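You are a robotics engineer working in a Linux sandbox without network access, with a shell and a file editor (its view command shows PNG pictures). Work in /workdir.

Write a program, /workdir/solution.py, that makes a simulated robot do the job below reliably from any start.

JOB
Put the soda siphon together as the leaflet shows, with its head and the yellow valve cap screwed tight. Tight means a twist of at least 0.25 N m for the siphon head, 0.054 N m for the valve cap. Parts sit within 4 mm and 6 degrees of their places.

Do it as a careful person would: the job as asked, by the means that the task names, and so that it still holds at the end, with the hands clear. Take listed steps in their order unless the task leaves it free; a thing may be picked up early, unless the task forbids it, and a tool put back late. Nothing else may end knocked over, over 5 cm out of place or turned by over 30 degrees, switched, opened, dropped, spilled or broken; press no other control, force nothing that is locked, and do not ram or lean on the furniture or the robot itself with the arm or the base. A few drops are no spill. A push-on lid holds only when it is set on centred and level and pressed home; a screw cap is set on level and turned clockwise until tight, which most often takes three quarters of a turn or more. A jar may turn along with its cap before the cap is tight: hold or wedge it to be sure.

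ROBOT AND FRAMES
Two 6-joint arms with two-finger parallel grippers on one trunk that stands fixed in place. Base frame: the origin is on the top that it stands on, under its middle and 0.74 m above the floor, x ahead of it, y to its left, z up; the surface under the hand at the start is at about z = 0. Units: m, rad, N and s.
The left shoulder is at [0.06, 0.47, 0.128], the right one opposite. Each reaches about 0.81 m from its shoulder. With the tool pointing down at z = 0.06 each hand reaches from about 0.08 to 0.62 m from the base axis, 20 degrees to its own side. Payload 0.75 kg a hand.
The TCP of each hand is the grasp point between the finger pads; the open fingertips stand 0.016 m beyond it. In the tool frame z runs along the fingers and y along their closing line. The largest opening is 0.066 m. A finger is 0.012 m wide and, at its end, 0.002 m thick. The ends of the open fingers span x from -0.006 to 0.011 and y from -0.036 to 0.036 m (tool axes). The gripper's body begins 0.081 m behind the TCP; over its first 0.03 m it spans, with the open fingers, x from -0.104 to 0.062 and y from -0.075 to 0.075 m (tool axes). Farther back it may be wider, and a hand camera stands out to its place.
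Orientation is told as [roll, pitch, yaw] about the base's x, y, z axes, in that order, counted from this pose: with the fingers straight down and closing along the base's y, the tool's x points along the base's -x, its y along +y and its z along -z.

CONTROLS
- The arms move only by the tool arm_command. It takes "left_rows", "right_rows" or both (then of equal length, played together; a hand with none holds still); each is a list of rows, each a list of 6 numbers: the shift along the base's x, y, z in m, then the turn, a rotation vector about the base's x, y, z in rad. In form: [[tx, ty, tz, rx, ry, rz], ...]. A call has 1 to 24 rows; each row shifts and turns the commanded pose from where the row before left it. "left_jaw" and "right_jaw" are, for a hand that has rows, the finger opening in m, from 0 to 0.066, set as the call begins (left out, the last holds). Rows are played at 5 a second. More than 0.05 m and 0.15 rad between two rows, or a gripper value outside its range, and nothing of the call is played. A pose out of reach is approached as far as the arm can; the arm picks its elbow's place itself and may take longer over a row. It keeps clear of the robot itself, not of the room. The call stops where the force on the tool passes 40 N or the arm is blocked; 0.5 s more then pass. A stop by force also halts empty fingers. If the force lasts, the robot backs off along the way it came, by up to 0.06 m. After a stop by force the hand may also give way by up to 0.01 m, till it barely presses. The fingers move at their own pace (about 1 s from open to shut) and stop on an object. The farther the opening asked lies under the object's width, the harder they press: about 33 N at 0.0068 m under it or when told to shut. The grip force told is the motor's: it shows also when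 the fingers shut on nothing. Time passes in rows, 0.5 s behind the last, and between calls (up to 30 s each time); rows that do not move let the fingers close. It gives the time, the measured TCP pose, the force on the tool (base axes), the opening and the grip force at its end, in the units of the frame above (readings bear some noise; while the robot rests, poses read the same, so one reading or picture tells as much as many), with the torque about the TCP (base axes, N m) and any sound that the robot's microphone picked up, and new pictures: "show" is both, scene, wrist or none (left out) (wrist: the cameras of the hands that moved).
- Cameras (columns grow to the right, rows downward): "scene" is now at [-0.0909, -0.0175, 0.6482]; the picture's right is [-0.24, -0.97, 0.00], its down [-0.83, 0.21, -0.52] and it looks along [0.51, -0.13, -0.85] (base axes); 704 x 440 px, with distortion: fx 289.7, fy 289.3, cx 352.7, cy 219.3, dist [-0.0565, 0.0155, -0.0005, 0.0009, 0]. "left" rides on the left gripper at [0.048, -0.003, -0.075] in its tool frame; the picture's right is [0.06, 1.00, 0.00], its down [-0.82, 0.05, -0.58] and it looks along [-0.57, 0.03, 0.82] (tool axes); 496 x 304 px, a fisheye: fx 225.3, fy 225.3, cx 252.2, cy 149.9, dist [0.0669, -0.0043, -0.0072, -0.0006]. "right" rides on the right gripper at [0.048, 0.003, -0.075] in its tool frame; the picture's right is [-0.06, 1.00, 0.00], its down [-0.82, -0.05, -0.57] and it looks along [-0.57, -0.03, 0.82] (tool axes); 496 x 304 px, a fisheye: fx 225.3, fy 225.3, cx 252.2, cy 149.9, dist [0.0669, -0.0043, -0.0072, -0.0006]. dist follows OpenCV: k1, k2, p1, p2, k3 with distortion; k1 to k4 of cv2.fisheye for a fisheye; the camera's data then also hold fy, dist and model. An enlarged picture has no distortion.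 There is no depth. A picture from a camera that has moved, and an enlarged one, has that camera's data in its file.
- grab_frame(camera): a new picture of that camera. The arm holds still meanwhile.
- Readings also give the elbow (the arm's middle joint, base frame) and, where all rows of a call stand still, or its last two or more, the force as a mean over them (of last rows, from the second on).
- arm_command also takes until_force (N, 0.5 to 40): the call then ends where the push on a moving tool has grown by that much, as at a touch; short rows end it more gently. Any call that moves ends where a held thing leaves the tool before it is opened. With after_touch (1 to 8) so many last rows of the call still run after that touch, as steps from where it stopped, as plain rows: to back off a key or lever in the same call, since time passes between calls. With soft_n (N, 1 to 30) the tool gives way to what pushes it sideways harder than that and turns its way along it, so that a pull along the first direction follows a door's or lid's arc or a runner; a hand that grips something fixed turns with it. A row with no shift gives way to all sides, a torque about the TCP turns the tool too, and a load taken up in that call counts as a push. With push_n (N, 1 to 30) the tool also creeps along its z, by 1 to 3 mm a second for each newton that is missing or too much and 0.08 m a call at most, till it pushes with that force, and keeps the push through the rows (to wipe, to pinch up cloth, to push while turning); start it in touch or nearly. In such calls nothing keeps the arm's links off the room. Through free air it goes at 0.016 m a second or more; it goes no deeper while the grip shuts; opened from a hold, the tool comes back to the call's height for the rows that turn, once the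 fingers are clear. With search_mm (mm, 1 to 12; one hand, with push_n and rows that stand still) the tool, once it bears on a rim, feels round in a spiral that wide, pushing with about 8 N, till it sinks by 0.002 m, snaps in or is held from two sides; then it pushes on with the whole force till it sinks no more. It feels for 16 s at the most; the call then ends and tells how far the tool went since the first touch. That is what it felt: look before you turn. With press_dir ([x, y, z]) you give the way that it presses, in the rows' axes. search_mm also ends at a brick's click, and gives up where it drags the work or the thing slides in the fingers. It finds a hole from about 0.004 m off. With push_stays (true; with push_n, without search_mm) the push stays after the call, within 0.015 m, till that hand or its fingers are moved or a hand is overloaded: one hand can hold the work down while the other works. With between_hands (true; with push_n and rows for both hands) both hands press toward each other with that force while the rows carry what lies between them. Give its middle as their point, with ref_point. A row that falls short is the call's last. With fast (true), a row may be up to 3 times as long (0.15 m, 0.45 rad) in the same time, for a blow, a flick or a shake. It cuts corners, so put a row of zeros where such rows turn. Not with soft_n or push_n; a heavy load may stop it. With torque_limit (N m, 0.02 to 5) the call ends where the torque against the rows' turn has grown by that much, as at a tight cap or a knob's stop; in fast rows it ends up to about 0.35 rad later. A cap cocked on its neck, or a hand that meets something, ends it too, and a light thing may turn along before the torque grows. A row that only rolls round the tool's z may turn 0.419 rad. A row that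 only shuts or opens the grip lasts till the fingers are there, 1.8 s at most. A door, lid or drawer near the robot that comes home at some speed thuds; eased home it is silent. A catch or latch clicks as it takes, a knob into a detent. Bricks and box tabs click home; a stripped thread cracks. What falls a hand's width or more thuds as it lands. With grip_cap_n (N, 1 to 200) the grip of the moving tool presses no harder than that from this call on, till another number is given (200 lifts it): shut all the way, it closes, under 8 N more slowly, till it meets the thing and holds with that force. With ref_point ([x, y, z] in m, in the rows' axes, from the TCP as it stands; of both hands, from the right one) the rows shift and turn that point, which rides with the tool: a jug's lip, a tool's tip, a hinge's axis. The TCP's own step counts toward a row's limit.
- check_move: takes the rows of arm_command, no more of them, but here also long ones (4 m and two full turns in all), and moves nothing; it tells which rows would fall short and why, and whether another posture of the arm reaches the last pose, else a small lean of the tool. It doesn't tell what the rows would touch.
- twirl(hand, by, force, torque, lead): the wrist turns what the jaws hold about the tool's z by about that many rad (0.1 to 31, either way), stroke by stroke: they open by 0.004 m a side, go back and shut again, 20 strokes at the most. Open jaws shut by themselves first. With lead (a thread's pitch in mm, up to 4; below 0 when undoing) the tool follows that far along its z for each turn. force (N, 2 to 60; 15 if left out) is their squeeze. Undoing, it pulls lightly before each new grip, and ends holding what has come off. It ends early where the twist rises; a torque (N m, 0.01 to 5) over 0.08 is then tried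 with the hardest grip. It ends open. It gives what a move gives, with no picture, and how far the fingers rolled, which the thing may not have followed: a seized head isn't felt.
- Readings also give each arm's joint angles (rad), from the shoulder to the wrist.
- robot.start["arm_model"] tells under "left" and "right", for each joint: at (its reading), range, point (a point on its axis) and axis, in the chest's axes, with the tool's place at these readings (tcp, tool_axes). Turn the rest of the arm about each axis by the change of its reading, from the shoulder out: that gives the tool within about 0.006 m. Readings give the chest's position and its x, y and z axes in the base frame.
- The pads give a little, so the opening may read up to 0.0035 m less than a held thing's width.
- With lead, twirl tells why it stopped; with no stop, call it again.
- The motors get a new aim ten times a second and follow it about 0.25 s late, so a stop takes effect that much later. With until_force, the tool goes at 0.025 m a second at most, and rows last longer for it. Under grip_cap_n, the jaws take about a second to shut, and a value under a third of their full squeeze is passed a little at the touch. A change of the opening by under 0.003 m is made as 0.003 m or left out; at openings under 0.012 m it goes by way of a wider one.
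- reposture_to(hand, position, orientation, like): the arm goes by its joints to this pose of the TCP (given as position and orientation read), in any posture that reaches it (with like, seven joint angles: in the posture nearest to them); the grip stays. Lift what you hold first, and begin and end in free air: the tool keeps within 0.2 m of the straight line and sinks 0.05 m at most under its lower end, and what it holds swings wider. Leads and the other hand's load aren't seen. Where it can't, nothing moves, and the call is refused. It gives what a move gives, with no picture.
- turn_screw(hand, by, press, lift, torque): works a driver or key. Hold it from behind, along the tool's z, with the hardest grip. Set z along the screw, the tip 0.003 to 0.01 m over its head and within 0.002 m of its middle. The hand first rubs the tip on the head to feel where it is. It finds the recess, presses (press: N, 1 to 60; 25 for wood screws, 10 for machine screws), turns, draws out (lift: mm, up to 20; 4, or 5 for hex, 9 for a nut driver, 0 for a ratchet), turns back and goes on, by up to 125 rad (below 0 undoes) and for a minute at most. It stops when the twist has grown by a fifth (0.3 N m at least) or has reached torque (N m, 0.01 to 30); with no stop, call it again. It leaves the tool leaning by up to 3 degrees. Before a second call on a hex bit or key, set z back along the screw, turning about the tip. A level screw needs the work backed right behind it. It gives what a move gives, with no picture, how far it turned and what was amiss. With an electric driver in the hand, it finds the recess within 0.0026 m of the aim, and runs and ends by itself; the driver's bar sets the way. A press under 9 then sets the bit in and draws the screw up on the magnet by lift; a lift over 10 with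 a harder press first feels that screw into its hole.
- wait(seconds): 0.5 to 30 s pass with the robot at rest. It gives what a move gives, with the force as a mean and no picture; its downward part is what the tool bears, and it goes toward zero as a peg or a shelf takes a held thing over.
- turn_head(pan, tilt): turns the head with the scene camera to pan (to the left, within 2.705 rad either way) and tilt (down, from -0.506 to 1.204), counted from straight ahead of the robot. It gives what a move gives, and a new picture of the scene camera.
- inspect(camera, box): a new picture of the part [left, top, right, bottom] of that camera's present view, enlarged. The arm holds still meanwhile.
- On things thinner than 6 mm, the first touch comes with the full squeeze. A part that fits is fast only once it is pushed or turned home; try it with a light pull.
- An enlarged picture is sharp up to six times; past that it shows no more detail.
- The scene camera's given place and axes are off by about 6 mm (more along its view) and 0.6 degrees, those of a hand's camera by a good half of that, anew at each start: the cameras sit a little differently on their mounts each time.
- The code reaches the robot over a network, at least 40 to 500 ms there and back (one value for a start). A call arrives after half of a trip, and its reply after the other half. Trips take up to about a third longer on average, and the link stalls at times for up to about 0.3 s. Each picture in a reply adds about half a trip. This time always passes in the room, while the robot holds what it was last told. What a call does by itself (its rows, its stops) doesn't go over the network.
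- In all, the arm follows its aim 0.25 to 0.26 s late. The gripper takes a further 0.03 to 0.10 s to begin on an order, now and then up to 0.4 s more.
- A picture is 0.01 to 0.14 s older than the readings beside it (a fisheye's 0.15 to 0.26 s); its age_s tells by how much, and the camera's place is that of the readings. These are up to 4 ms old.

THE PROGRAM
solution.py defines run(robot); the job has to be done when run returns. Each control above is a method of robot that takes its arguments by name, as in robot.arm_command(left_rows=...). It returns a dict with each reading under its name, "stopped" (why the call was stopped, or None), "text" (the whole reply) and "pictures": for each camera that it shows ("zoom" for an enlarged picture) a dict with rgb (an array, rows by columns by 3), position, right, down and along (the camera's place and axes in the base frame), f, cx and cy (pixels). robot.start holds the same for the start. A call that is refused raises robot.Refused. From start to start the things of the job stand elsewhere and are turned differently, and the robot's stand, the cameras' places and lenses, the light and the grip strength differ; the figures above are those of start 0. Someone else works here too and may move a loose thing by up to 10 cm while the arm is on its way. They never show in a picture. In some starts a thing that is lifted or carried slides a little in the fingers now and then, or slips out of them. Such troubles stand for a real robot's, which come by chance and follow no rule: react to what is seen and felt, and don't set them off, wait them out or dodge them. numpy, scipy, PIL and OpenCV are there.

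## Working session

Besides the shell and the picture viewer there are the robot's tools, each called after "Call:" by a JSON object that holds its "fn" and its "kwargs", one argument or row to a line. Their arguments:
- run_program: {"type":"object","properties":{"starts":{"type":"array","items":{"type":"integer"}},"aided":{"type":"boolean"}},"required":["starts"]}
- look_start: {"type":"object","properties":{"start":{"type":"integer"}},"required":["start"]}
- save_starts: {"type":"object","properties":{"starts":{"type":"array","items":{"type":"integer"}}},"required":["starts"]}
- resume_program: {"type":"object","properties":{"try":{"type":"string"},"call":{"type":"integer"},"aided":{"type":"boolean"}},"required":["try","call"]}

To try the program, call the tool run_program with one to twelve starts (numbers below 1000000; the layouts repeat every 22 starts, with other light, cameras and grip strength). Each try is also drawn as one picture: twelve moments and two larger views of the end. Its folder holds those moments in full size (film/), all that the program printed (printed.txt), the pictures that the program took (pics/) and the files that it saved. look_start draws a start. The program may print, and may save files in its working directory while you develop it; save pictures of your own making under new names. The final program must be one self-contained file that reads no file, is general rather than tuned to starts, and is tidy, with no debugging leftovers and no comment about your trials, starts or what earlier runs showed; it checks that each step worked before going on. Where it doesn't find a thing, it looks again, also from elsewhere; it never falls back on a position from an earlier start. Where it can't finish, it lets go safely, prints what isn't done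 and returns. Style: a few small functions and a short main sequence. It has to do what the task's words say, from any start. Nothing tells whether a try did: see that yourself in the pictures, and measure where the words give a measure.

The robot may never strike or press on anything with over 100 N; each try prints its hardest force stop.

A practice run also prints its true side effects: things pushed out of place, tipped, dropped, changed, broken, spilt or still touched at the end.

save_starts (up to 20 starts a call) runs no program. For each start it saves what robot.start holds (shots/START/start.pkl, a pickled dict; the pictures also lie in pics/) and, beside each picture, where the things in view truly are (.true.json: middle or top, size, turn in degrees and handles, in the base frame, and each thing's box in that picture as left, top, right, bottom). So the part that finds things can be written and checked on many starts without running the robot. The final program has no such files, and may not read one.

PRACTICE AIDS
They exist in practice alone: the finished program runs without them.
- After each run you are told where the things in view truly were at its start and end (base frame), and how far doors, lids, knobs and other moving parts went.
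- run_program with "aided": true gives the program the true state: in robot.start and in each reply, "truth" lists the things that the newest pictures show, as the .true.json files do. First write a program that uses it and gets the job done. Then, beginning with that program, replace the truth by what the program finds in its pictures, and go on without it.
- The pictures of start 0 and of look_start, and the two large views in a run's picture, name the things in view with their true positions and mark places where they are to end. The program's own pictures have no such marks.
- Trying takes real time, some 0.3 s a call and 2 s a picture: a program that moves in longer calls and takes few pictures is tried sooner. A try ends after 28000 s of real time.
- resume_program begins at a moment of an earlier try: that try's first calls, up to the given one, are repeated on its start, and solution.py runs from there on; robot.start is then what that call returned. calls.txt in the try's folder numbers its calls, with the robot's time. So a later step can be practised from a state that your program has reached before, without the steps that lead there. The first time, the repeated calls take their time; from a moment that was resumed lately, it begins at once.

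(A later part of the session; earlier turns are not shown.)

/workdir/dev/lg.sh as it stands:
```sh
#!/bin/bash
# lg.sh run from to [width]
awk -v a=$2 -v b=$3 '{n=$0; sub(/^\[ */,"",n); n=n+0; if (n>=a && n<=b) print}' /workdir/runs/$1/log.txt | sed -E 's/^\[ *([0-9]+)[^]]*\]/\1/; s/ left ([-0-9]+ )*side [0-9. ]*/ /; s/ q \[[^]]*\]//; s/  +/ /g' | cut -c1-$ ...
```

View /workdir/runs/028_start403/film.png

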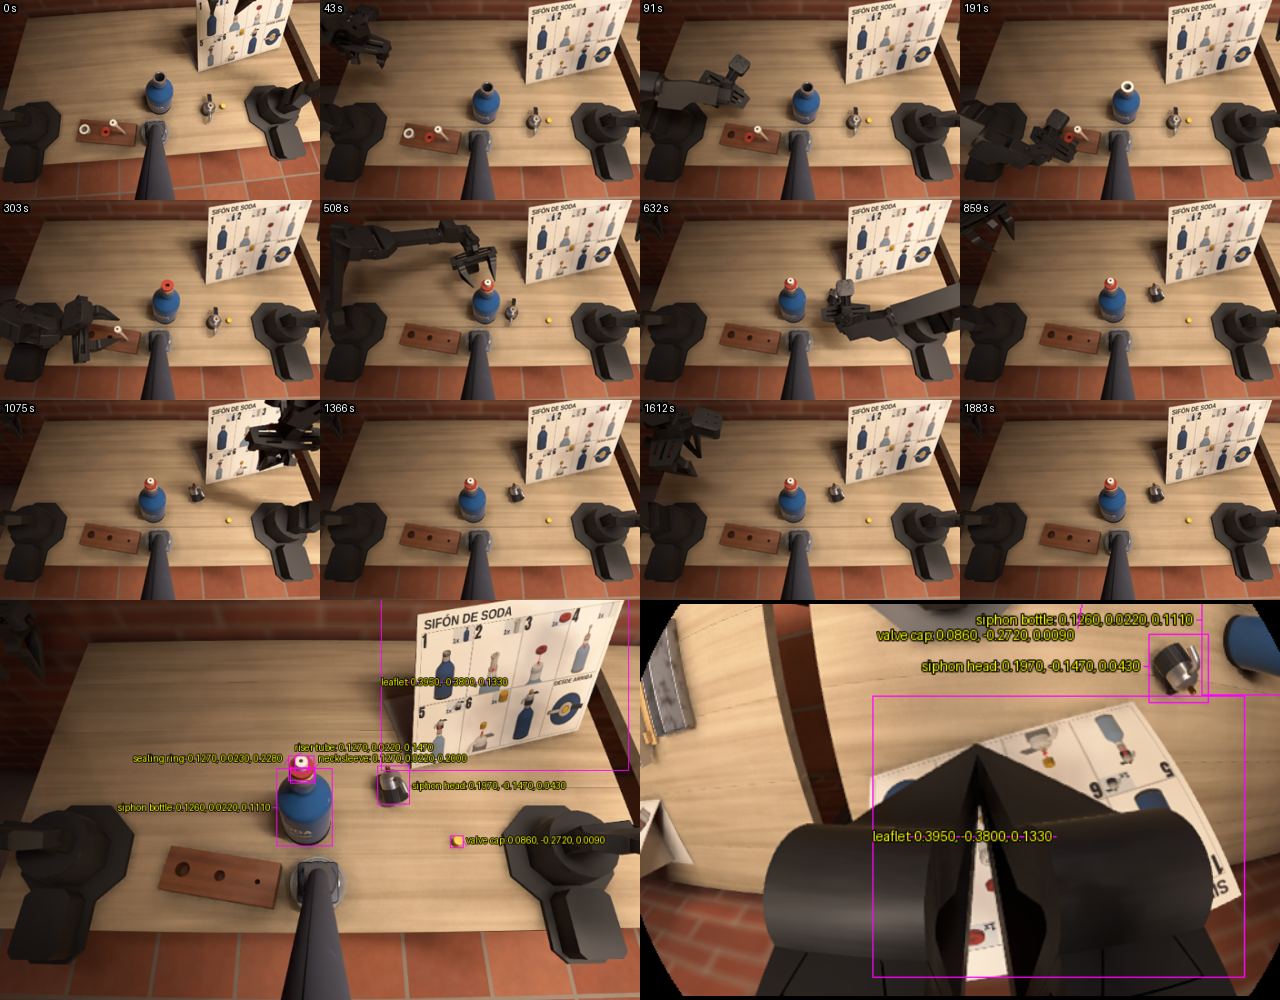

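```bash
cd /workdir; dev/lg.sh 028_start403 420 500 330 | head -30; ls runs/028_start403/pics | sed -n '1,3p;$p'; ls runs/028_start403/ | grep "^o" | awk -F_ '{n=substr($1,2)+0; if (n>482 && n<512) print}' | tr '\n' ' '
```

```text
420 left glide by [ 0.3 -0.6 -10.5] err [ 0.3 -0.3 1.5] [ 0.1 0.2 -0.3] F [1.1, -1.2, -2.7] w 0.0365
421 left jaws 0.055499999999999994 {} -> 0.0554 0.0
422 left move by [56. 20. 12.] to [191. 44. 198.] err [-2.1 -0. -1.9] [ 0.4 0.4 -0.5] w 0.0554
422 grip siphon head r3@0.6 up [0. 0. 1.]
424 left move by [ 81. 406. 74.] to [270. 450. 270.] err [ 1.8 -0.9 -1.5] [-0.3 0.7 -0.3] w 0.0554
425 right jaws 0.066 {} -> 0.0659 0.1
428 right move by [-144. 325. -239.] to [ 75. -123. 91.] err [ 0.9 -3.4 3.1] [ 0.1 -0.5 -0.4] w 0.0659
430 see r.hea 78/289 d2.4/28 | [ -11. -147.2 35.5] tilt [ 0. -0.] off[-0.4 0.5 -0.2 -0.6 0.6 -0.8]
450 right glide by [ 20.1 2.8 -45.7] err [-1.2 -0.2 1.5] [ 0.2 -0.4 -0. ] F [0.5, -0.8, -2.2] w 0.0659
452 see r.hea 63/297 d0.7/8 | [ -11.3 -147.3 35.5] tilt [ 0. -0.] off[-0.5 0.5 -0.3 -0.5 0.5 -0.9]
465 right glide by [ 15. -0.8 -27.5] err [-0.6 -0.7 -0. ] [-0.1 -0.6 -0. ] F [0.7, -0.4, -1.6] w 0.0659
467 see r.hea 59/250 d0.4/6 | [ -11.6 -147.2 35.5] tilt [ 0. -0.] off[-0.6 0.4 -0.3 -0.4 0.4 -0.9]
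472 right glide by [ 0.9 -0.3 0.3] err [0.2 0.1 0.2] [-0.1 -0.1 0.1] F [0.8, -3.6, -0.2] w 0.0659
473 right jaws 0.0 {'grip_cap_n': 200} -> 0.0483 32.6
477 right glide by [ 0. 0. 15.] err [-0.4 0.6 0.3] [1. 0.1 0.5] F [-0.8, 3.2, -1.4] w 0.0483
479 see r.hea 62/243 d0.6/8 | [ -12.1 -146.4 51. ] tilt [1. 0.2] off[-0.6 0.4 -0.3 -0.4 0.4 -0.9]
480 !! arm_command stopped in row 9 (right hand): the held thing left the tool; the commanded pose is now the measured one ['stopped in row 9 (right hand): the held thing left the tool; the commanded pose is now the measured one']
480 right move by [ 14. 142. 250.] to [124. 18. 290.] err [ 10.3 -173.9 -218.9] [ -7.4 -9.2 -38.1] w 0.0
480 SETBACK the right arm was stopped (stopped in row 9 (right hand): the held thing left the tool; the commanded pose is now the measured one)
484 right move by [ 86. -294. 259.] to [ 220. -450. 330.] err [ 0.8 1.8 -3.1] [-0.1 -0. 0.2] w 0.0
486 see AFRESH, s.rin 89/74 d3.7/28, s.bot 86/175 d0.4/7, s.tub 93/51 d0.9/6 | [ 1.1 -0.1 146.5] tilt [-0. 0.1]
000_left.json
000_left.png
000_right.json
856_zoom.png
o486_scene_bottle.jpg o486_scene_ring.jpg o486_scene_tube.jpg o488_scene_head.jpg o489_scene_head.jpg o490_scene_head.jpg o491_scene_head.jpg o492_scene_head.jpg o493_scene_head.jpg o494_scene_head.jpg o495_scene_head.jpg o496_scene_head.jpg o497_scene_head.jpg o499_scene_head.jpg o500_scene_head.jpg o501_scene_head.jpg o502_scene_head.jpg o503_scene_head.jpg o504_scene_head.jpg o505_scene_head.jpg o507_scene_head.jpg o508_scene_head.jpg 
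```

```bash
cd /workdir; cat dev/sh.py; cd runs/028_start403; ls pics | awk -F_ '{n=$1+0; if (n>484 && n<500) print}' | tr '\n' ' '; cd ../..; python3 dev/sh.py 4 400 runs/028_start403/o48[89]_scene_head.jpg runs/028_start403/o49[0-1]_scene_head.jpg runs/028_start403/o499_scene_head.jpg runs/028_start403/o50[0-2]_scene_head.jpg
```

```text
import sys,cv2,numpy as np
cols,size=int(sys.argv[1]),int(sys.argv[2]); ims=[cv2.imread(f) for f in sys.argv[3:]]
W=np.zeros((size*((len(ims)+cols-1)//cols),size*cols,3),np.uint8)
for k,i in enumerate(ims):
    s=size/max(i.shape[:2]); i=cv2.resize(i,None,fx=s,fy=s,interpolation=cv2.INTER_AREA)[:size,:size]; W[k//cols*size:,k%cols*size:][:i.shape[0],:i.shape[1]]=i
cv2.imwrite('/workdir/v/m.png',W)
497_zoom.json 497_zoom.png 
```

View /workdir/v/m.png

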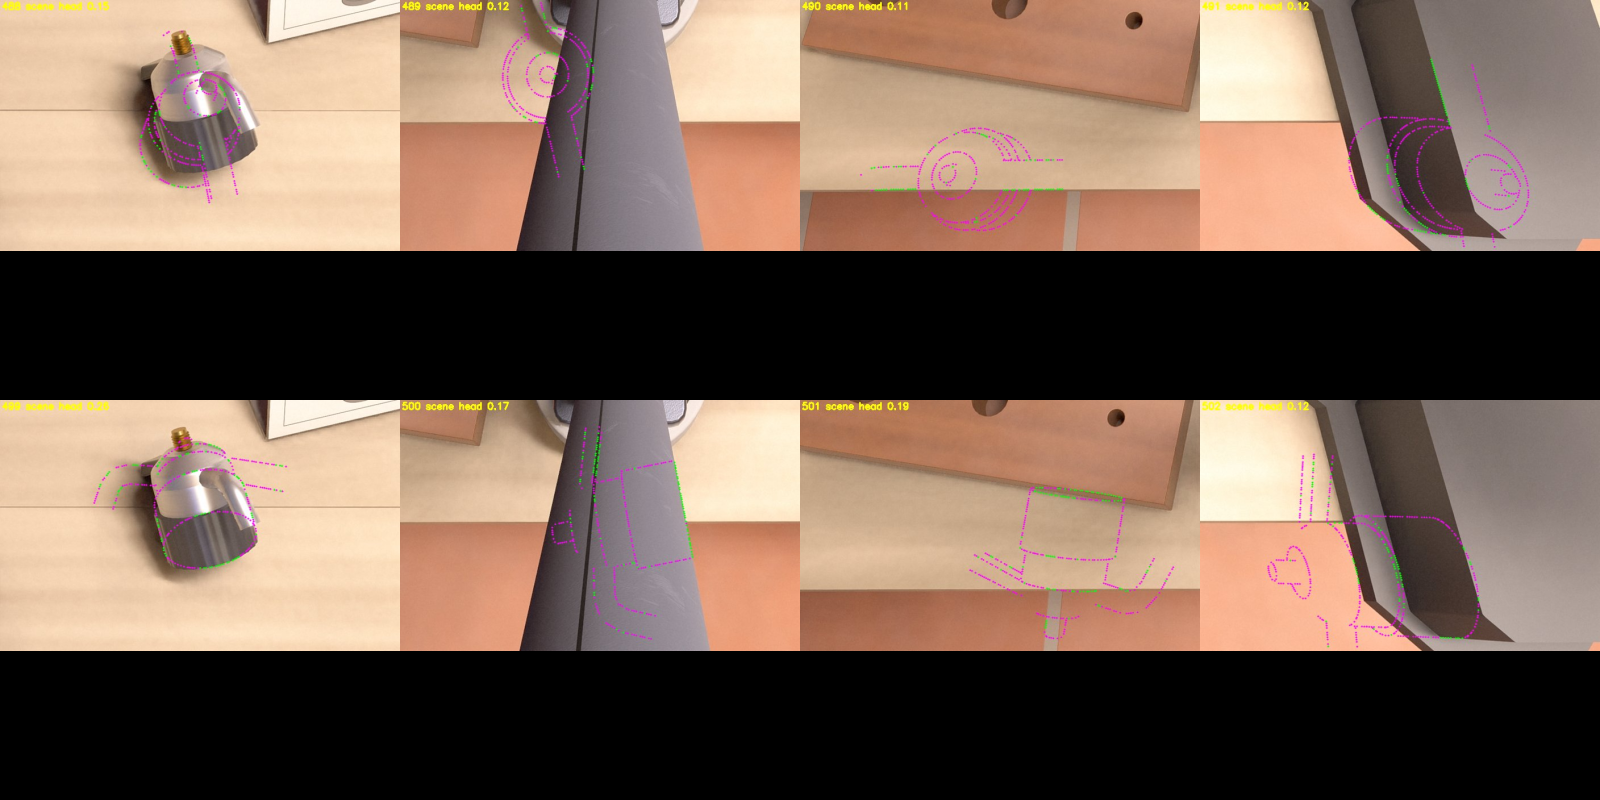

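```bash
cd /workdir; python3 -c "import mujoco" 2>&1 | tail -1; cat > /tmp/stable.py <<'E'
import numpy as np
from scipy.spatial import cKDTree
np.set_printoptions(precision=2,suppress=True)
prof=[(24.8,0),(24.8,29.2),(21.5,45),(20.1,52),(10.9,60),(4.9,69.8),(3.9,71)]
SP=np.array([(-21, 0, 46.8), (-36, 0, 48.8), (-43, 0, 47), (-48.2, 0, 40.3), (-54, 0, 26)])
LV=np.array([(51,y,z) for y in (-5.7,5.7) for z in (38.6,44)])
N=200000; i=np.arange(N)+.5; z=1-2*i/N; a=i*2.399963; U=np.c_[np.sqrt(1-z*z)*np.cos(a),np.sqrt(1-z*z)*np.sin(a),z]
nb=cKDTree(U).query(U,40)[1]
def depth(U):
    d=np.max([r*np.hypot(U[:,0],U[:,1])-h*U[:,2] for r,h in prof],0)
    return np.max([d,(-U@SP.T).max(1)+5.4,(-U@LV.T).max(1)+1.2],0)
D=depth(U)
for com in ([0,0,30],[-1,0,33],[-2,0,38],[0,0,26]):
    E=D+U@com; nx=nb[np.arange(N),E[nb].argmin(1)]
    for _ in range(12): nx=nx[nx]
    m,c=np.unique(nx,return_counts=True); print('COM',com)
    for k in np.argsort(-c)[:12]:
        u=U[m[k]]; 
        if c[k]/N>.003: print(f'   {100*c[k]/N:5.1f}% tilt {np.degrees(np.arccos(u[2])):5.0f} roll {np.degrees(np.arctan2(u[1],-u[0])):5.0f} E {E[m[k]]:.1f} centre z {D[m[k]]+35.5*u[2]:.1f}')
E
python3 /tmp/stable.py; grep -h "siphon head middle" runs/021_start24/*.txt | head -2 | cut -c1-100
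```

```text
COM [0, 0, 30]
    16.7% tilt   102 roll  -110 E 24.1 centre z 23.0
    16.6% tilt   102 roll    73 E 24.1 centre z 23.0
    16.2% tilt   102 roll   -73 E 24.1 centre z 23.0
    16.0% tilt   102 roll   110 E 24.1 centre z 23.0
    13.4% tilt     0 roll   111 E 30.1 centre z 35.6
     1.8% tilt    54 roll     1 E 37.7 centre z 40.9
     1.3% tilt   151 roll     0 E 37.9 centre z 33.1
     0.7% tilt   102 roll   105 E 24.1 centre z 23.0
     0.7% tilt   102 roll   -85 E 24.1 centre z 23.0
     0.7% tilt   102 roll    85 E 24.1 centre z 23.0
     0.7% tilt   102 roll   100 E 24.1 centre z 23.0
     0.7% tilt   102 roll   -90 E 24.1 centre z 23.0
COM [-1, 0, 33]
    42.4% tilt   102 roll   110 E 23.2 centre z 23.0
    18.1% tilt   102 roll  -110 E 23.2 centre z 23.0
    15.7% tilt   102 roll   -73 E 23.8 centre z 23.0
    11.4% tilt     0 roll   111 E 33.1 centre z 35.6
     3.2% tilt   102 roll   -85 E 23.6 centre z 23.0
     2.0% tilt   102 roll  -105 E 23.3 centre z 23.0
     1.9% tilt   102 roll   -93 E 23.5 centre z 23.0
     1.7% tilt    54 roll     1 E 40.2 centre z 40.9
     1.2% tilt   102 roll   -98 E 23.4 centre z 23.0
     1.1% tilt   151 roll     0 E 35.7 centre z 33.1
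     0.5% tilt   155 roll   177 E 35.7 centre z 33.9
     0.4% tilt    54 roll   -10 E 40.2 centre z 40.9
COM [-2, 0, 38]
    31.2% tilt   102 roll  -110 E 21.8 centre z 23.0
    30.7% tilt   102 roll   110 E 21.8 centre z 23.0
    12.9% tilt   130 roll   114 E 23.8 centre z 26.0
    12.9% tilt   130 roll  -113 E 23.8 centre z 26.0
     8.0% tilt     0 roll   111 E 38.1 centre z 35.6
     1.6% tilt    54 roll     1 E 44.0 centre z 40.9
     1.2% tilt   151 roll     0 E 31.8 centre z 33.1
     0.6% tilt   155 roll   177 E 30.8 centre z 33.9
     0.3% tilt   152 roll    -6 E 31.8 centre z 33.1
     0.3% tilt   180 roll   179 E 33.0 centre z 35.5
COM [0, 0, 26]
    16.7% tilt     0 roll   111 E 26.1 centre z 35.6
     9.4% tilt   102 roll  -110 E 24.9 centre z 23.0
     9.2% tilt   102 roll   110 E 24.9 centre z 23.0
     9.0% tilt    90 roll    71 E 24.8 centre z 24.8
     8.0% tilt    90 roll   -70 E 24.8 centre z 24.8
     7.3% tilt   102 roll   -75 E 24.9 centre z 23.0
     6.9% tilt   102 roll    73 E 24.9 centre z 23.0
     6.1% tilt    90 roll  -110 E 24.8 centre z 24.8
     6.1% tilt    90 roll   111 E 24.8 centre z 24.8
     1.4% tilt    54 roll    -0 E 35.3 centre z 40.9
     1.2% tilt   151 roll     0 E 41.4 centre z 33.1
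     0.5% tilt    54 roll   -10 E 35.3 centre z 40.9
```

```bash
cd /workdir; python3 - <<'E'
import cv2,glob
f=sorted(glob.glob('runs/028_start401/film/*'))
print(f)
E
ls runs/028_start401/ | grep "^o" | awk -F_ '{n=substr($1,2)+0; if (n>492 && n<557) print}' | tr '\n' ' '; python3 dev/sh.py 6 260 $(ls runs/028_start401/o{49[4-9],50[0-9],51[0-1]}_right_head.jpg runs/028_start401/o{39[7-9],40[0-9],41[0-7]}_scene_head.jpg 2>/dev/null)
```

```text
['runs/028_start401/film/00_0s.png', 'runs/028_start401/film/01_39s.png', 'runs/028_start401/film/02_96s.png', 'runs/028_start401/film/03_165s.png', 'runs/028_start401/film/04_342s.png', 'runs/028_start401/film/05_525s.png', 'runs/028_start401/film/06_689s.png', 'runs/028_start401/film/07_861s.png', 'runs/028_start401/film/08_1200s.png', 'runs/028_start401/film/09_1401s.png', 'runs/028_start401/film/10_1822s.png', 'runs/028_start401/film/11_1949s.png']
o494_right_head.jpg o495_right_head.jpg o496_right_head.jpg o497_right_head.jpg o499_right_head.jpg o501_right_head.jpg o502_right_head.jpg o505_right_head.jpg o506_right_head.jpg o507_right_head.jpg o508_right_head.jpg o510_right_head.jpg o517_right_head.jpg o518_right_head.jpg o519_right_head.jpg o520_right_head.jpg o522_right_head.jpg o523_right_head.jpg o524_right_head.jpg o528_right_head.jpg o529_right_head.jpg o530_right_head.jpg o531_right_head.jpg o532_right_head.jpg o533_right_head.jpg o534_right_head.jpg o535_right_head.jpg o537_right_head.jpg o543_right_head.jpg o544_right_head.jpg o545_right_head.jpg o548_right_head.jpg o549_right_head.jpg o551_right_head.jpg o552_right_head.jpg o553_right_head.jpg o554_right_head.jpg o555_right_head.jpg o556_right_head.jpg 
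```

View /workdir/v/m.png

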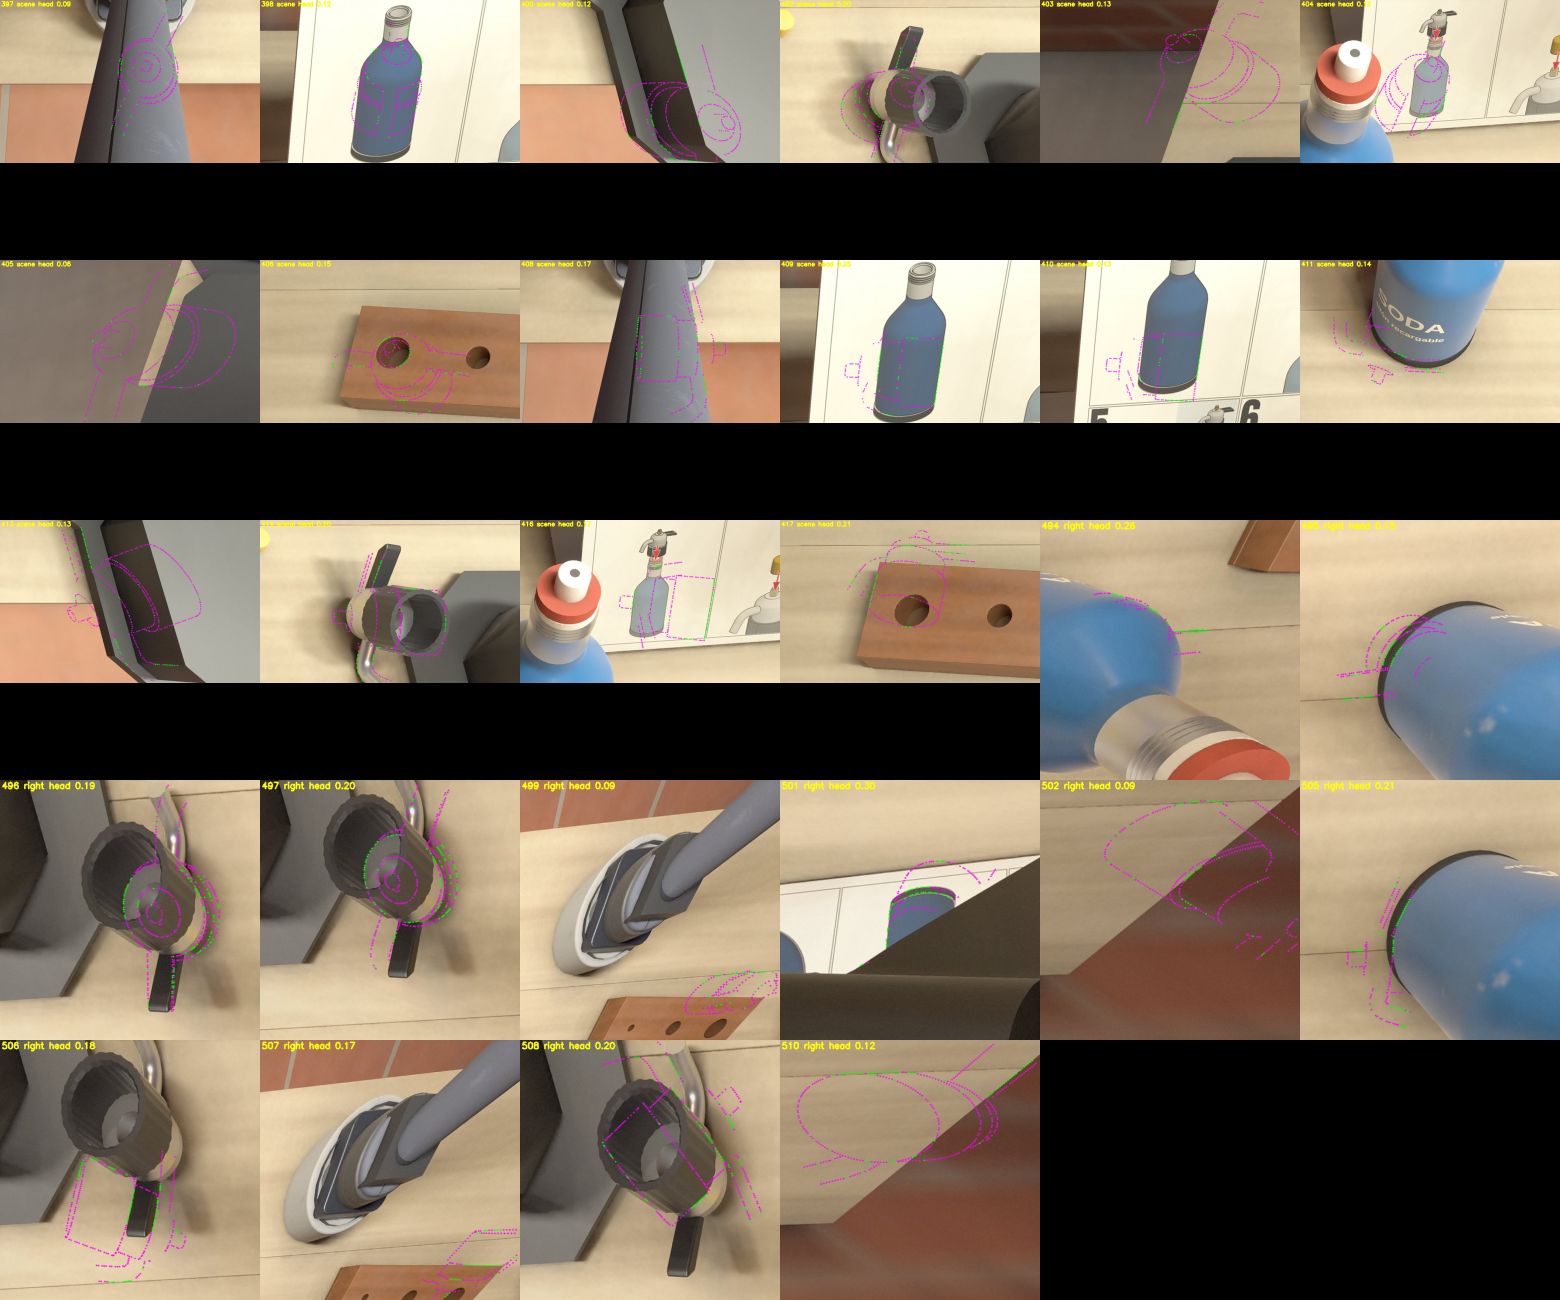

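```bash
cd /workdir; for d in runs/01[6-9]_* runs/02[0-9]_*; do [ -f $d/log.txt ] && echo "$d $(grep -c checkpoint $d/log.txt) $(grep -n 'SETBACK\|FORCED' $d/log.txt | sed -E 's/^[0-9]+:\[ *([0-9]+)[^]]*\]/\1/; s/SETBACK//; s/the //g' | cut -c1-60 | head -5 | tr '\n' ';')"; done | cut -c1-260
```

```text
runs/016_start3 0 
runs/016_start5 0 
runs/018_start11 0 
runs/018_start118 0 
runs/018_start13 0 
runs/018_start4 0 
runs/019_start13 7 570  siphon head does not sit in its place;745  no camera shows valve cap over siphon head;768  no camera shows valve cap over siphon head;791  no camera shows valve cap over siphon head;
runs/019_start5 3 224  sealing ring does not sit in its place;425  riser tube does not sit in its place;463  fingers missed riser tube;504  fingers missed riser tube;
runs/020_start13 2 1067  valve cap does not sit in its place;1080  right arm does not reach its place;1093  valve cap is not where it was seen;
runs/021_start23 7 
runs/021_start24 4 369  siphon head is not where it was seen;470  siphon head is nowhere to be seen;567  siphon head is nowhere to be seen;664  siphon head is nowhere to be seen;761  siphon head is nowhere to be seen;
runs/021_start26 7 275  left arm was stopped (stopped in row 16 (left hand): fo;283  right arm does not reach its place;388  right arm was stopped (stopped in row 1 (right hand): f;
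runs/021_start29 7 
runs/021_start30 7 270  left arm was stopped (stopped in row 12 (left hand): fo;
runs/021_start43 7 636  valve cap is not where it was seen;
runs/022_start24 7 559  valve cap is not where it was seen;
runs/022_start26 4 461  right arm was stopped (stopped in row 20 (right hand): ;465  siphon head is not where it was seen;541  right arm was stopped (stopped in row 10 (right hand): ;545  siphon head is not where it was seen;607  hand does not get to siphon he
runs/022_start30 7 132  neck sleeve is not seen in its place;
runs/022_start35 1 70  left arm was stopped (stopped in row 21 (left hand): hel;74  neck sleeve is not where it was seen;140  hand does not get to neck sleeve;183  hand does not get to neck sleeve;220  hand does not get to neck sleeve;
runs/025_start45 2 84 FORCED DROP neck sleeve [313.  54. 247.];84  forced drop;88  neck sleeve is not where it was seen;169  left arm was stopped (stopped in row 13 (left hand): he;173  neck sleeve is not where it was seen;
runs/025_start47 4 80 FORCED DROP neck sleeve [244.  54. 253.];80  forced drop;84  neck sleeve is not where it was seen;147  left arm was stopped (stopped in row 7 (left hand): hel;151  neck sleeve is not where it was seen;
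runs/026_start221 8 216  sealing ring is not seen in its place;294  left arm does not reach its place;353  riser tube does not go down into its place;447  riser tube does not go down into its place;536  riser tube does not go down into its place;
runs/026_start224 7 343  riser tube does not go down into its place;488  riser tube is not seen in its place;
runs/026_start227 7 
runs/026_start233 7 350  siphon head is not where it was seen;452  siphon head is not where it was seen;452  siphon head has to be taken anew;
runs/026_start234 3 357  riser tube is not seen in its place;486  riser tube is not where it was seen;595  riser tube is not where it was seen;760  riser tube is nowhere to be seen;818  riser tube is not where it was seen;
runs/026_start241 7 403  bottle is not where it was seen;
runs/027_start300 7 635  hand does not get to valve cap;696  valve cap has to be taken anew;
runs/027_start308 7 
runs/027_start309 7 560  right arm does not reach its place;
runs/027_start313 7 
runs/027_start317 7 
runs/027_start328 7 234  sealing ring does not go down into its place;243  left arm was stopped (stopped in row 12 (left hand): he;247  sealing ring is not where it was seen;788  right arm does not reach its place;792  right arm does not reach its place;
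runs/028_start400 7 440 FORCED DROP siphon head [ 143. -210.  104.];440  forced drop;794 FORCED DROP valve cap [  95. -232.  200.];794  forced drop;
runs/028_start401 4 389 FORCED DROP siphon head [  70. -137.  202.];389  forced drop;558  siphon head is nowhere to be seen;721  siphon head is nowhere to be seen;
runs/028_start402 6 388 FORCED DROP siphon head [   9. -226.   49.];388  forced drop;392  siphon head is not where it was seen;753 FORCED DROP valve cap [  41. -205.  163.];753  forced drop;
runs/028_start403 4 355  siphon head is not where it was seen;480  right arm was stopped (stopped in row 9 (right hand): h;640  siphon head is nowhere to be seen;795  siphon head is nowhere to be seen;
```

```bash
cd /workdir; dev/lg.sh 028_start402 770 915 330
```

```text
772 locate s.cap 20/67 d3.0/15, s.cap 2/70 d0.6/15, s.cap 6/74 d0.6/15, s.cap 36/61 d0.5/15, s.cap 8/76 d0.8/15, s.cap 10/74 d0.3/15, s.cap 6/61 d0.4/15, s.cap 6/66 d1.0/15, s.cap 1/74 d3.6/15, s.cap 4/74 d0.7/15, s.cap 77/76 d5.2/15, s.cap 22/120 d1.4/15 (array([ 133., -349., 10.]), -201) None
772 grip valve cap r7@-1.2 up [-1. -0. 0.]
773 right jaws 0.051000000000000004 {} -> 0.0507 0.0
775 right move by [ -64. 121. -234.] to [ 155. -327. 96.] err [ 0.2 -1.2 1.1] [-0.3 -0. 0.3] w 0.0507
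777 see r.cap 80/75 d2.7/23 | [ -45.8 -296.7 9.8] tilt [-84.7 32.8] off[ 0.1 0.1 0.1 -1.6 -0.4 0.8]
784 right glide by [-11.9 -9.1 -44.3] err [0.2 0. 1.1] [-0.1 0. 0.2] F [1.7, 1.7, -0.5] w 0.0507
786 see r.cap 86/102 d0.2/8 | [ -45.8 -296.7 9.8] tilt [-84.5 33. ] off[ 0.1 0.1 0.1 -1.6 -0.3 0.8]
796 right glide by [ -7.3 -7.3 -29. ] err [ 0.1 -0. 0.2] [0.1 0. 0.1] F [-0.7, -1.0, -0.6] w 0.0507
798 see r.cap 89/113 d0.3/7 | [ -45.7 -296.7 9.9] tilt [-84.4 33.1] off[ 0.1 0.2 0.1 -1.6 -0.3 0.8]
798 right glide by [-0.1 -0.2 -0.1] err [0.1 0.2 0.1] [0.1 0.1 0.2] left side F [-0.1, -0.6, -0.4] w 0.0507
799 right jaws 0.0 {'grip_cap_n': 22} -> 0.0177 17.4
803 right glide by [ 0. 0. 15.] err [ 0.1 0.5 -0.5] [ 0.1 -0.1 0. ] F [1.7, 0.2, -0.5] w 0.0177
805 see r.cap 93/87 d1.1/8 | [ -46.1 -296.5 24. ] tilt [-84.4 33. ] off[ 0.1 0.2 0.1 -1.6 -0.3 0.8]
807 right move by [ 51. 282. 268.] to [188. -63. 306.] err [-0.2 -0.2 -1. ] [-0.5 -0. 0.1] w 0.0177
808 left jaws 0.066 {} -> 0.066 0.0
810 left move by [ 11. -440. 15.] to [283. 8. 280.] err [-0.5 1.1 4.1] [ 0.7 -0.9 -0.1] w 0.066
812 see l.hea 70/319 d0.3/20, l.bot 91/112 d0.9/4 | [ -0.4 -0. 241.2] tilt [-0. -0.] off[ 1. -0.1 0.1 -2.6 -0.5 1.3]
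814 see r.cap 88/91 d1.1/4 | [ -0.8 0.1 302.4] tilt [-0.4 -0.6] off[ 0.1 0.2 0.1 -1.6 -0.3 0.8]
818 see l.hea 79/261 d0.5/5, r.hea 73/181 d1.4/17, s.hea 77/372 d0.3/5, s.bot 35/15 d0.5/4, l.cap 60/32 d1.7/6, r.cap 73/47 d0.5/3, s.cap 100/45 d1.1/6, s.bot 35/15 d0.6/4 | [ -1.5 -0.2 303.7] tilt [-0.6 -0.3] off[ 1. -0.1 0.1 -2.6 -0.5 1.3]
819 right move by [ 1. 0. -6.] to [187. -63. 302.] err [ 0.4 -0.1 0.4] [-0. 0.2 -0.3] w 0.0177
823 see l.hea 72/294 d1.4/4, r.hea 68/218 d0.4/5, s.hea 78/405 d0.3/4, l.cap 64/41 d0.6/4, r.cap 70/54 d0.3/3, s.cap 92/54 d0.5/5 | [ -0.2 -0. 298.8] tilt [0. 0.5] off[ 0.9 -0. 0.1 -2.5 -0.5 1.2]
826 right glide by [-0. -0.1 -6.6] err [-0. -0.5 -0.9] [-0.3 0.1 -0.1] F [-0.4, -0.3, -1.8] w 0.0177
830 see l.hea 74/291 d0.9/3, r.hea 66/169 d0.5/5, s.hea 77/377 d0.3/4, l.cap 71/42 d0.7/4, r.cap 71/48 d0.1/3, s.cap 95/51 d0.2/5 | [ -0.3 -0.6 291.4] tilt [-0.2 0. ] off[ 0.9 -0.1 -0. -2.5 -0.5 1.1]
834 right glide by [ -0.1 0.5 -14.2] err [-0.5 0.6 9.1] [ 0.6 -0. -0.5] F [-0.2, -0.9, 0.8] w 0.0177
838 see l.hea 69/277 d0.8/3, r.hea 64/166 d0.2/5, s.hea 76/364 d0.1/4, l.cap 63/41 d0.4/4, r.cap 77/48 d0.2/3, s.cap 93/51 d0.2/5 | [ -0.9 0.4 286.4] tilt [ 0.6 -0.2] off[ 0.9 -0. 0. -2.5 -0.4 1.1]
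841 right glide by [ 0.5 -0.7 -9.2] err [-0.2 0.9 9.3] [ 0.9 -0.4 -0.6] F [0.0, -0.3, 2.7] w 0.0177
845 see l.hea 70/277 d1.1/3, r.hea 64/164 d1.3/4, s.hea 73/371 d0.1/3, l.cap 59/43 d0.7/4, r.cap 78/49 d0.5/3, s.cap 85/50 d0.3/4 | [ -0.8 0.6 286.4] tilt [ 0.9 -0.5] off[ 0.9 -0. -0. -2.6 -0.4 1.1]
848 right glide by [ 0.3 -0.9 -9.2] err [-0.7 0.9 9.1] [0.8 0.2 0.1] F [2.6, 1.9, 6.5] w 0.0177
852 see l.hea 75/277 d1.2/3, r.hea 66/161 d1.0/4, s.hea 73/379 d0.1/3, l.cap 62/42 d0.6/3, r.cap 77/50 d0.2/3, s.cap 94/53 d0.2/4 | [ -1. 0.6 286.4] tilt [0.8 0.2] off[ 1. -0. 0. -2.6 -0.4 1.1]
852 SETBACK the valve cap does not go down into its place
854 see r.cap 87/94 d0.3/3 | [ -1.3 0.6 286.2] tilt [0.8 0.2] off[ 0.3 -0.2 0.6 -1.1 -0.9 1. ]
859 right glide by [ 0. 0. 11.8] err [0.5 0. 1. ] [0.1 0.1 0.8] F [-1.3, -2.6, -0.8] w 0.0177
861 left move by [-11. 439. -19.] to [270. 450. 270.] err [ 1. -0.9 -3.3] [0.2 1. 0.1] w 0.066
864 right move by [ 33. -388. 27.] to [ 220. -450. 330.] err [-0.2 0.8 -0.4] [-0.1 0.7 0.5] w 0.0177
866 see AFRESH, s.hea 81/283 d1.0/27, s.bot 90/143 d0.9/5 | [ -0.2 -0. 241. ] tilt [-0. -0.]
869 right move by [-32. 386. -24.] to [188. -63. 306.] err [ 0.6 -0.7 -1.1] [-0.9 -0.2 -0.2] w 0.0177
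870 left jaws 0.066 {} -> 0.066 0.2
872 left move by [ 11. -440. 13.] to [282. 9. 280.] err [-1. 1.4 5. ] [ 0.4 -1.2 0.4] w 0.066
874 see l.hea 72/325 d0.6/19, l.bot 88/113 d1.0/4 | [ -0.4 -0. 241.1] tilt [-0. -0.] off[ 1. 0.1 0. -2.7 -0.3 1.3]
876 see r.cap 90/91 d0.2/3 | [ 0.2 -1.4 301.7] tilt [-0.8 -0.2] off[ 0.3 -0.2 0.6 -1.1 -0.9 1. ]
880 see l.hea 77/246 d0.5/4, r.hea 72/159 d0.8/18, s.hea 81/374 d0.2/5, s.bot 37/18 d0.4/4, l.cap 47/33 d0.8/6, r.cap 62/43 d0.2/3, s.cap 100/47 d1.0/7, r.bot 14/17 d2.3/3, s.bot 41/17 d0.5/4 | [ 0.8 -1.7 301.7] tilt [-0.9 0.2] off[ 1. 0. 0. -2.7 -0.4 1.2]
881 right move by [-1. 2. -4.] to [187. -63. 302.] err [-0. -0.4 1.6] [ 0.4 -0.2 0.3] w 0.0177
885 see l.hea 73/287 d1.4/4, r.hea 69/210 d0.3/5, s.hea 80/408 d0.4/4, l.cap 71/39 d0.5/4, r.cap 66/52 d0.2/3, s.cap 95/52 d0.6/5 | [ -0.7 -0.6 299.4] tilt [ 0.1 -0. ] off[ 1. 0. 0. -2.6 -0.4 1.2]
889 right glide by [ 0.3 0.5 -7.3] err [ 0.2 0.3 -0.4] [-0.1 -0.2 -0.8] F [0.1, 0.1, -0.4] w 0.0177
893 see l.hea 75/291 d1.3/3, r.hea 68/170 d0.8/5, s.hea 78/382 d0.2/4, l.cap 84/42 d0.8/4, r.cap 78/48 d0.3/3, s.cap 93/55 d0.2/5 | [ -0.1 0.5 292. ] tilt [-0. -0.1] off[ 1. 0. 0. -2.6 -0.4 1.2]
897 right glide by [ -0.3 -0.6 -14.9] err [-0.8 1.5 9.3] [ 0.6 0.5 -0.8] F [2.0, 0.5, 1.5] w 0.0177
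901 see l.hea 71/281 d0.4/3, r.hea 61/167 d0.9/5, s.hea 75/364 d0.2/4, l.cap 64/41 d0.8/4, r.cap 77/50 d0.1/3, s.cap 89/54 d0.1/5 | [ -0.8 1.2 286.3] tilt [0.6 0.5] off[ 1. 0. -0. -2.6 -0.4 1.1]
904 right glide by [ 0.6 -1.4 -9.1] err [-0.6 1.1 8.9] [ 0.1 -0.2 -0.3] F [1.2, 0.4, 2.6] w 0.0177
908 see l.hea 70/287 d1.1/3, r.hea 63/162 d0.9/4, s.hea 76/373 d0.1/3, l.cap 62/40 d0.9/4, r.cap 79/49 d0.3/3, s.cap 88/49 d0.4/4 | [ -1.1 1.2 286.3] tilt [ 0.1 -0.4] off[ 1. 0. -0.1 -2.5 -0.4 1. ]
911 right glide by [ 0.7 -1.3 -9.1] err [-0.7 1.4 9. ] [ 0.7 -0.2 -0.5] F [-0.2, -1.2, 3.1] w 0.0177
915 see l.hea 72/280 d1.0/3, r.hea 63/162 d0.8/5, s.hea 75/373 d0.1/3, l.cap 72/46 d0.6/4, r.cap 77/45 d0.2/3, s.cap 92/51 d0.2/4 | [ -1.1 1.1 286.3] tilt [ 0.9 -0.4] off[ 1. 0. -0. -2.6 -0.4 1. ]
915 SETBACK the valve cap does not go down into its place
```

```bash
cd /workdir; R=runs/028_start402; python3 dev/sh.py 5 310 $R/o771_scene_cap.jpg $R/o777_right_cap.jpg $R/o786_right_cap.jpg $R/o798_right_cap.jpg $R/o805_right_cap.jpg $R/o814_right_cap.jpg $R/o830_left_cap.jpg $R/o830_right_cap.jpg $R/o830_scene_cap.jpg $R/o838_left_cap.jpg $(ls runs/028_start400/o{81[0-3],81[5-9],82[0-9],83[0-9],84[0-9]}_*_cap.jpg 2>/dev/null | tail -5)
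```

```text
[ WARN:0@0.008] global loadsave.cpp:275 findDecoder imread_('runs/028_start402/o771_scene_cap.jpg'): can't open/read file: check file path/integrity
Traceback (most recent call last):
  File "/workdir/dev/sh.py", line 5, in <module>
    s=size/max(i.shape[:2]); i=cv2.resize(i,None,fx=s,fy=s,interpolation=cv2.INTER_AREA)[:size,:size]; W[k//cols*size:,k%cols*size:][:i.shape[0],:i.shape[1]]=i
               ^^^^^^^
AttributeError: 'NoneType' object has no attribute 'shape'
```

View /workdir/v/m.png

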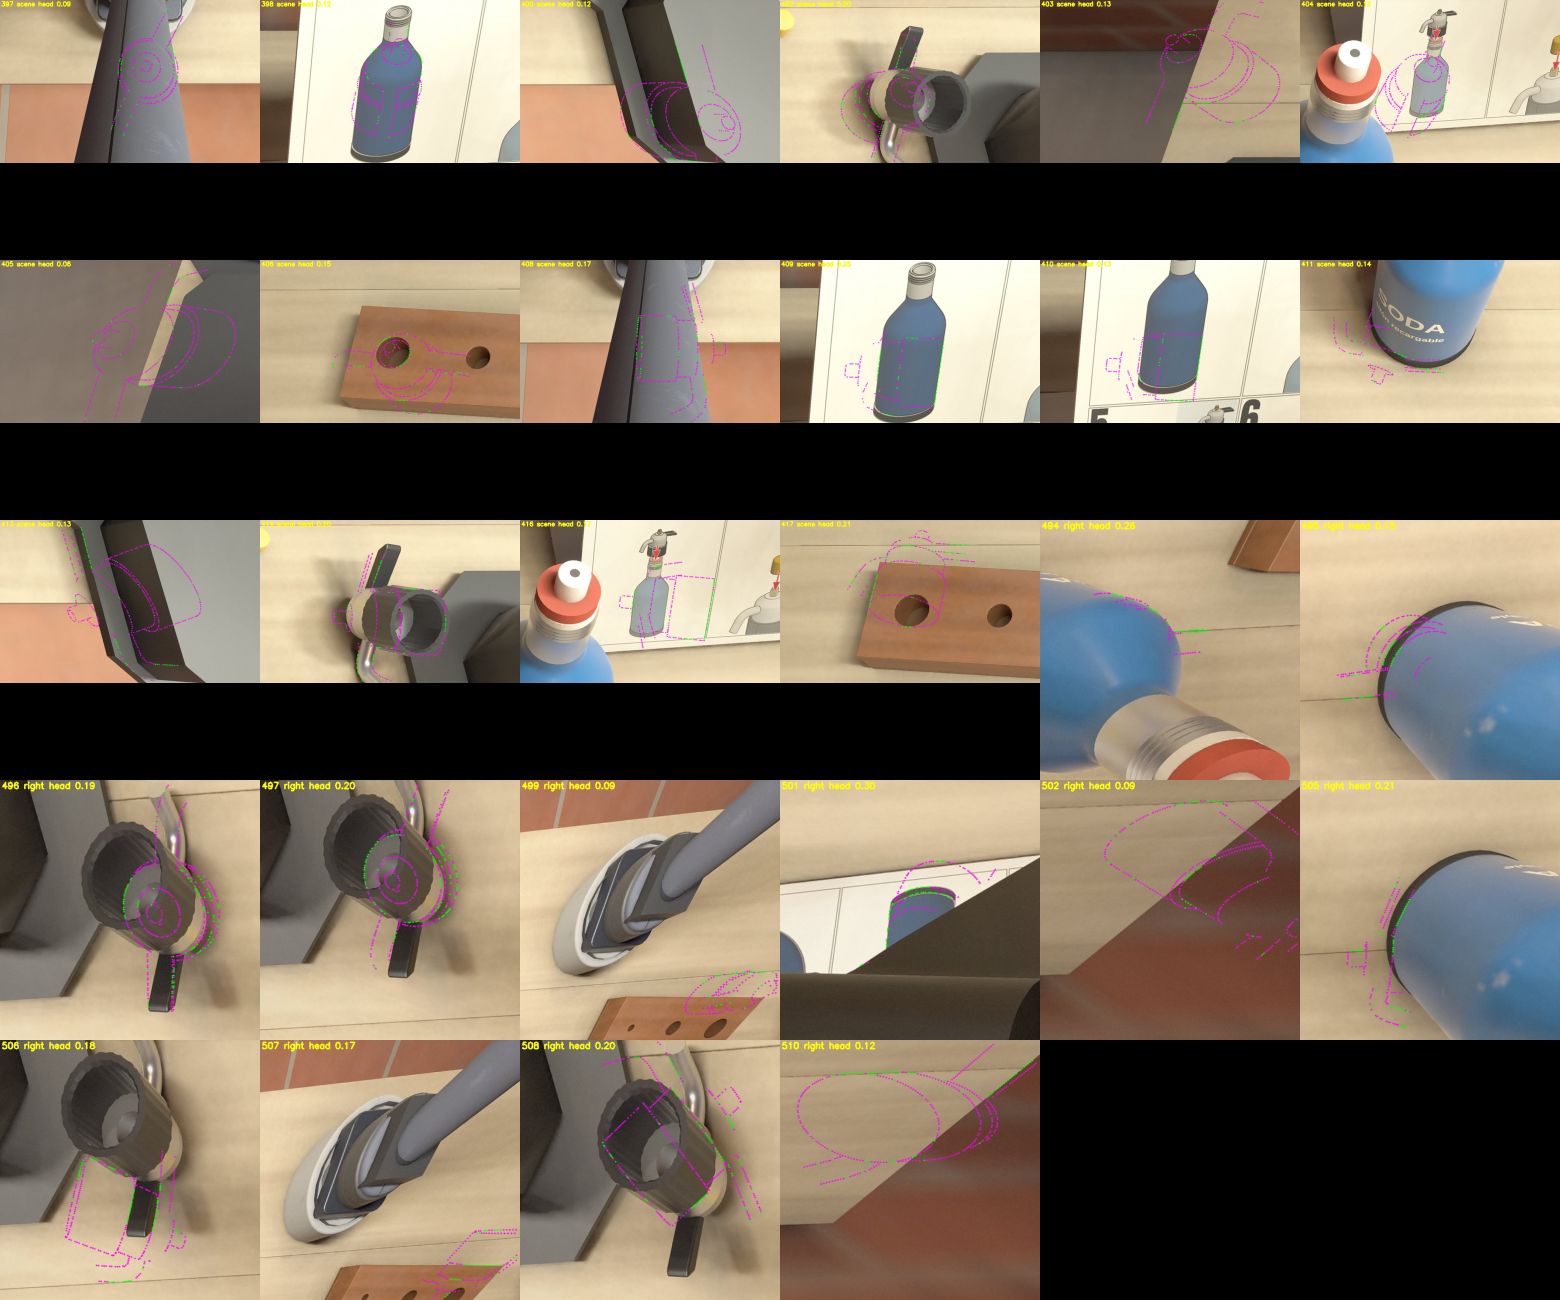

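```bash
cd /workdir; R=runs/028_start402; python3 dev/sh.py 5 310 $R/o772_scene_cap.jpg $R/o777_right_cap.jpg $R/o786_right_cap.jpg $R/o798_right_cap.jpg $R/o805_right_cap.jpg $R/o814_right_cap.jpg $R/o830_left_cap.jpg $R/o830_right_cap.jpg $R/o830_scene_cap.jpg $R/o838_left_cap.jpg $(ls runs/028_start400/o{81[0-3],81[5-9],82[0-9],83[0-9],84[0-9]}_*_cap.jpg 2>/dev/null | tail -5)
```

```text
(no output)
```

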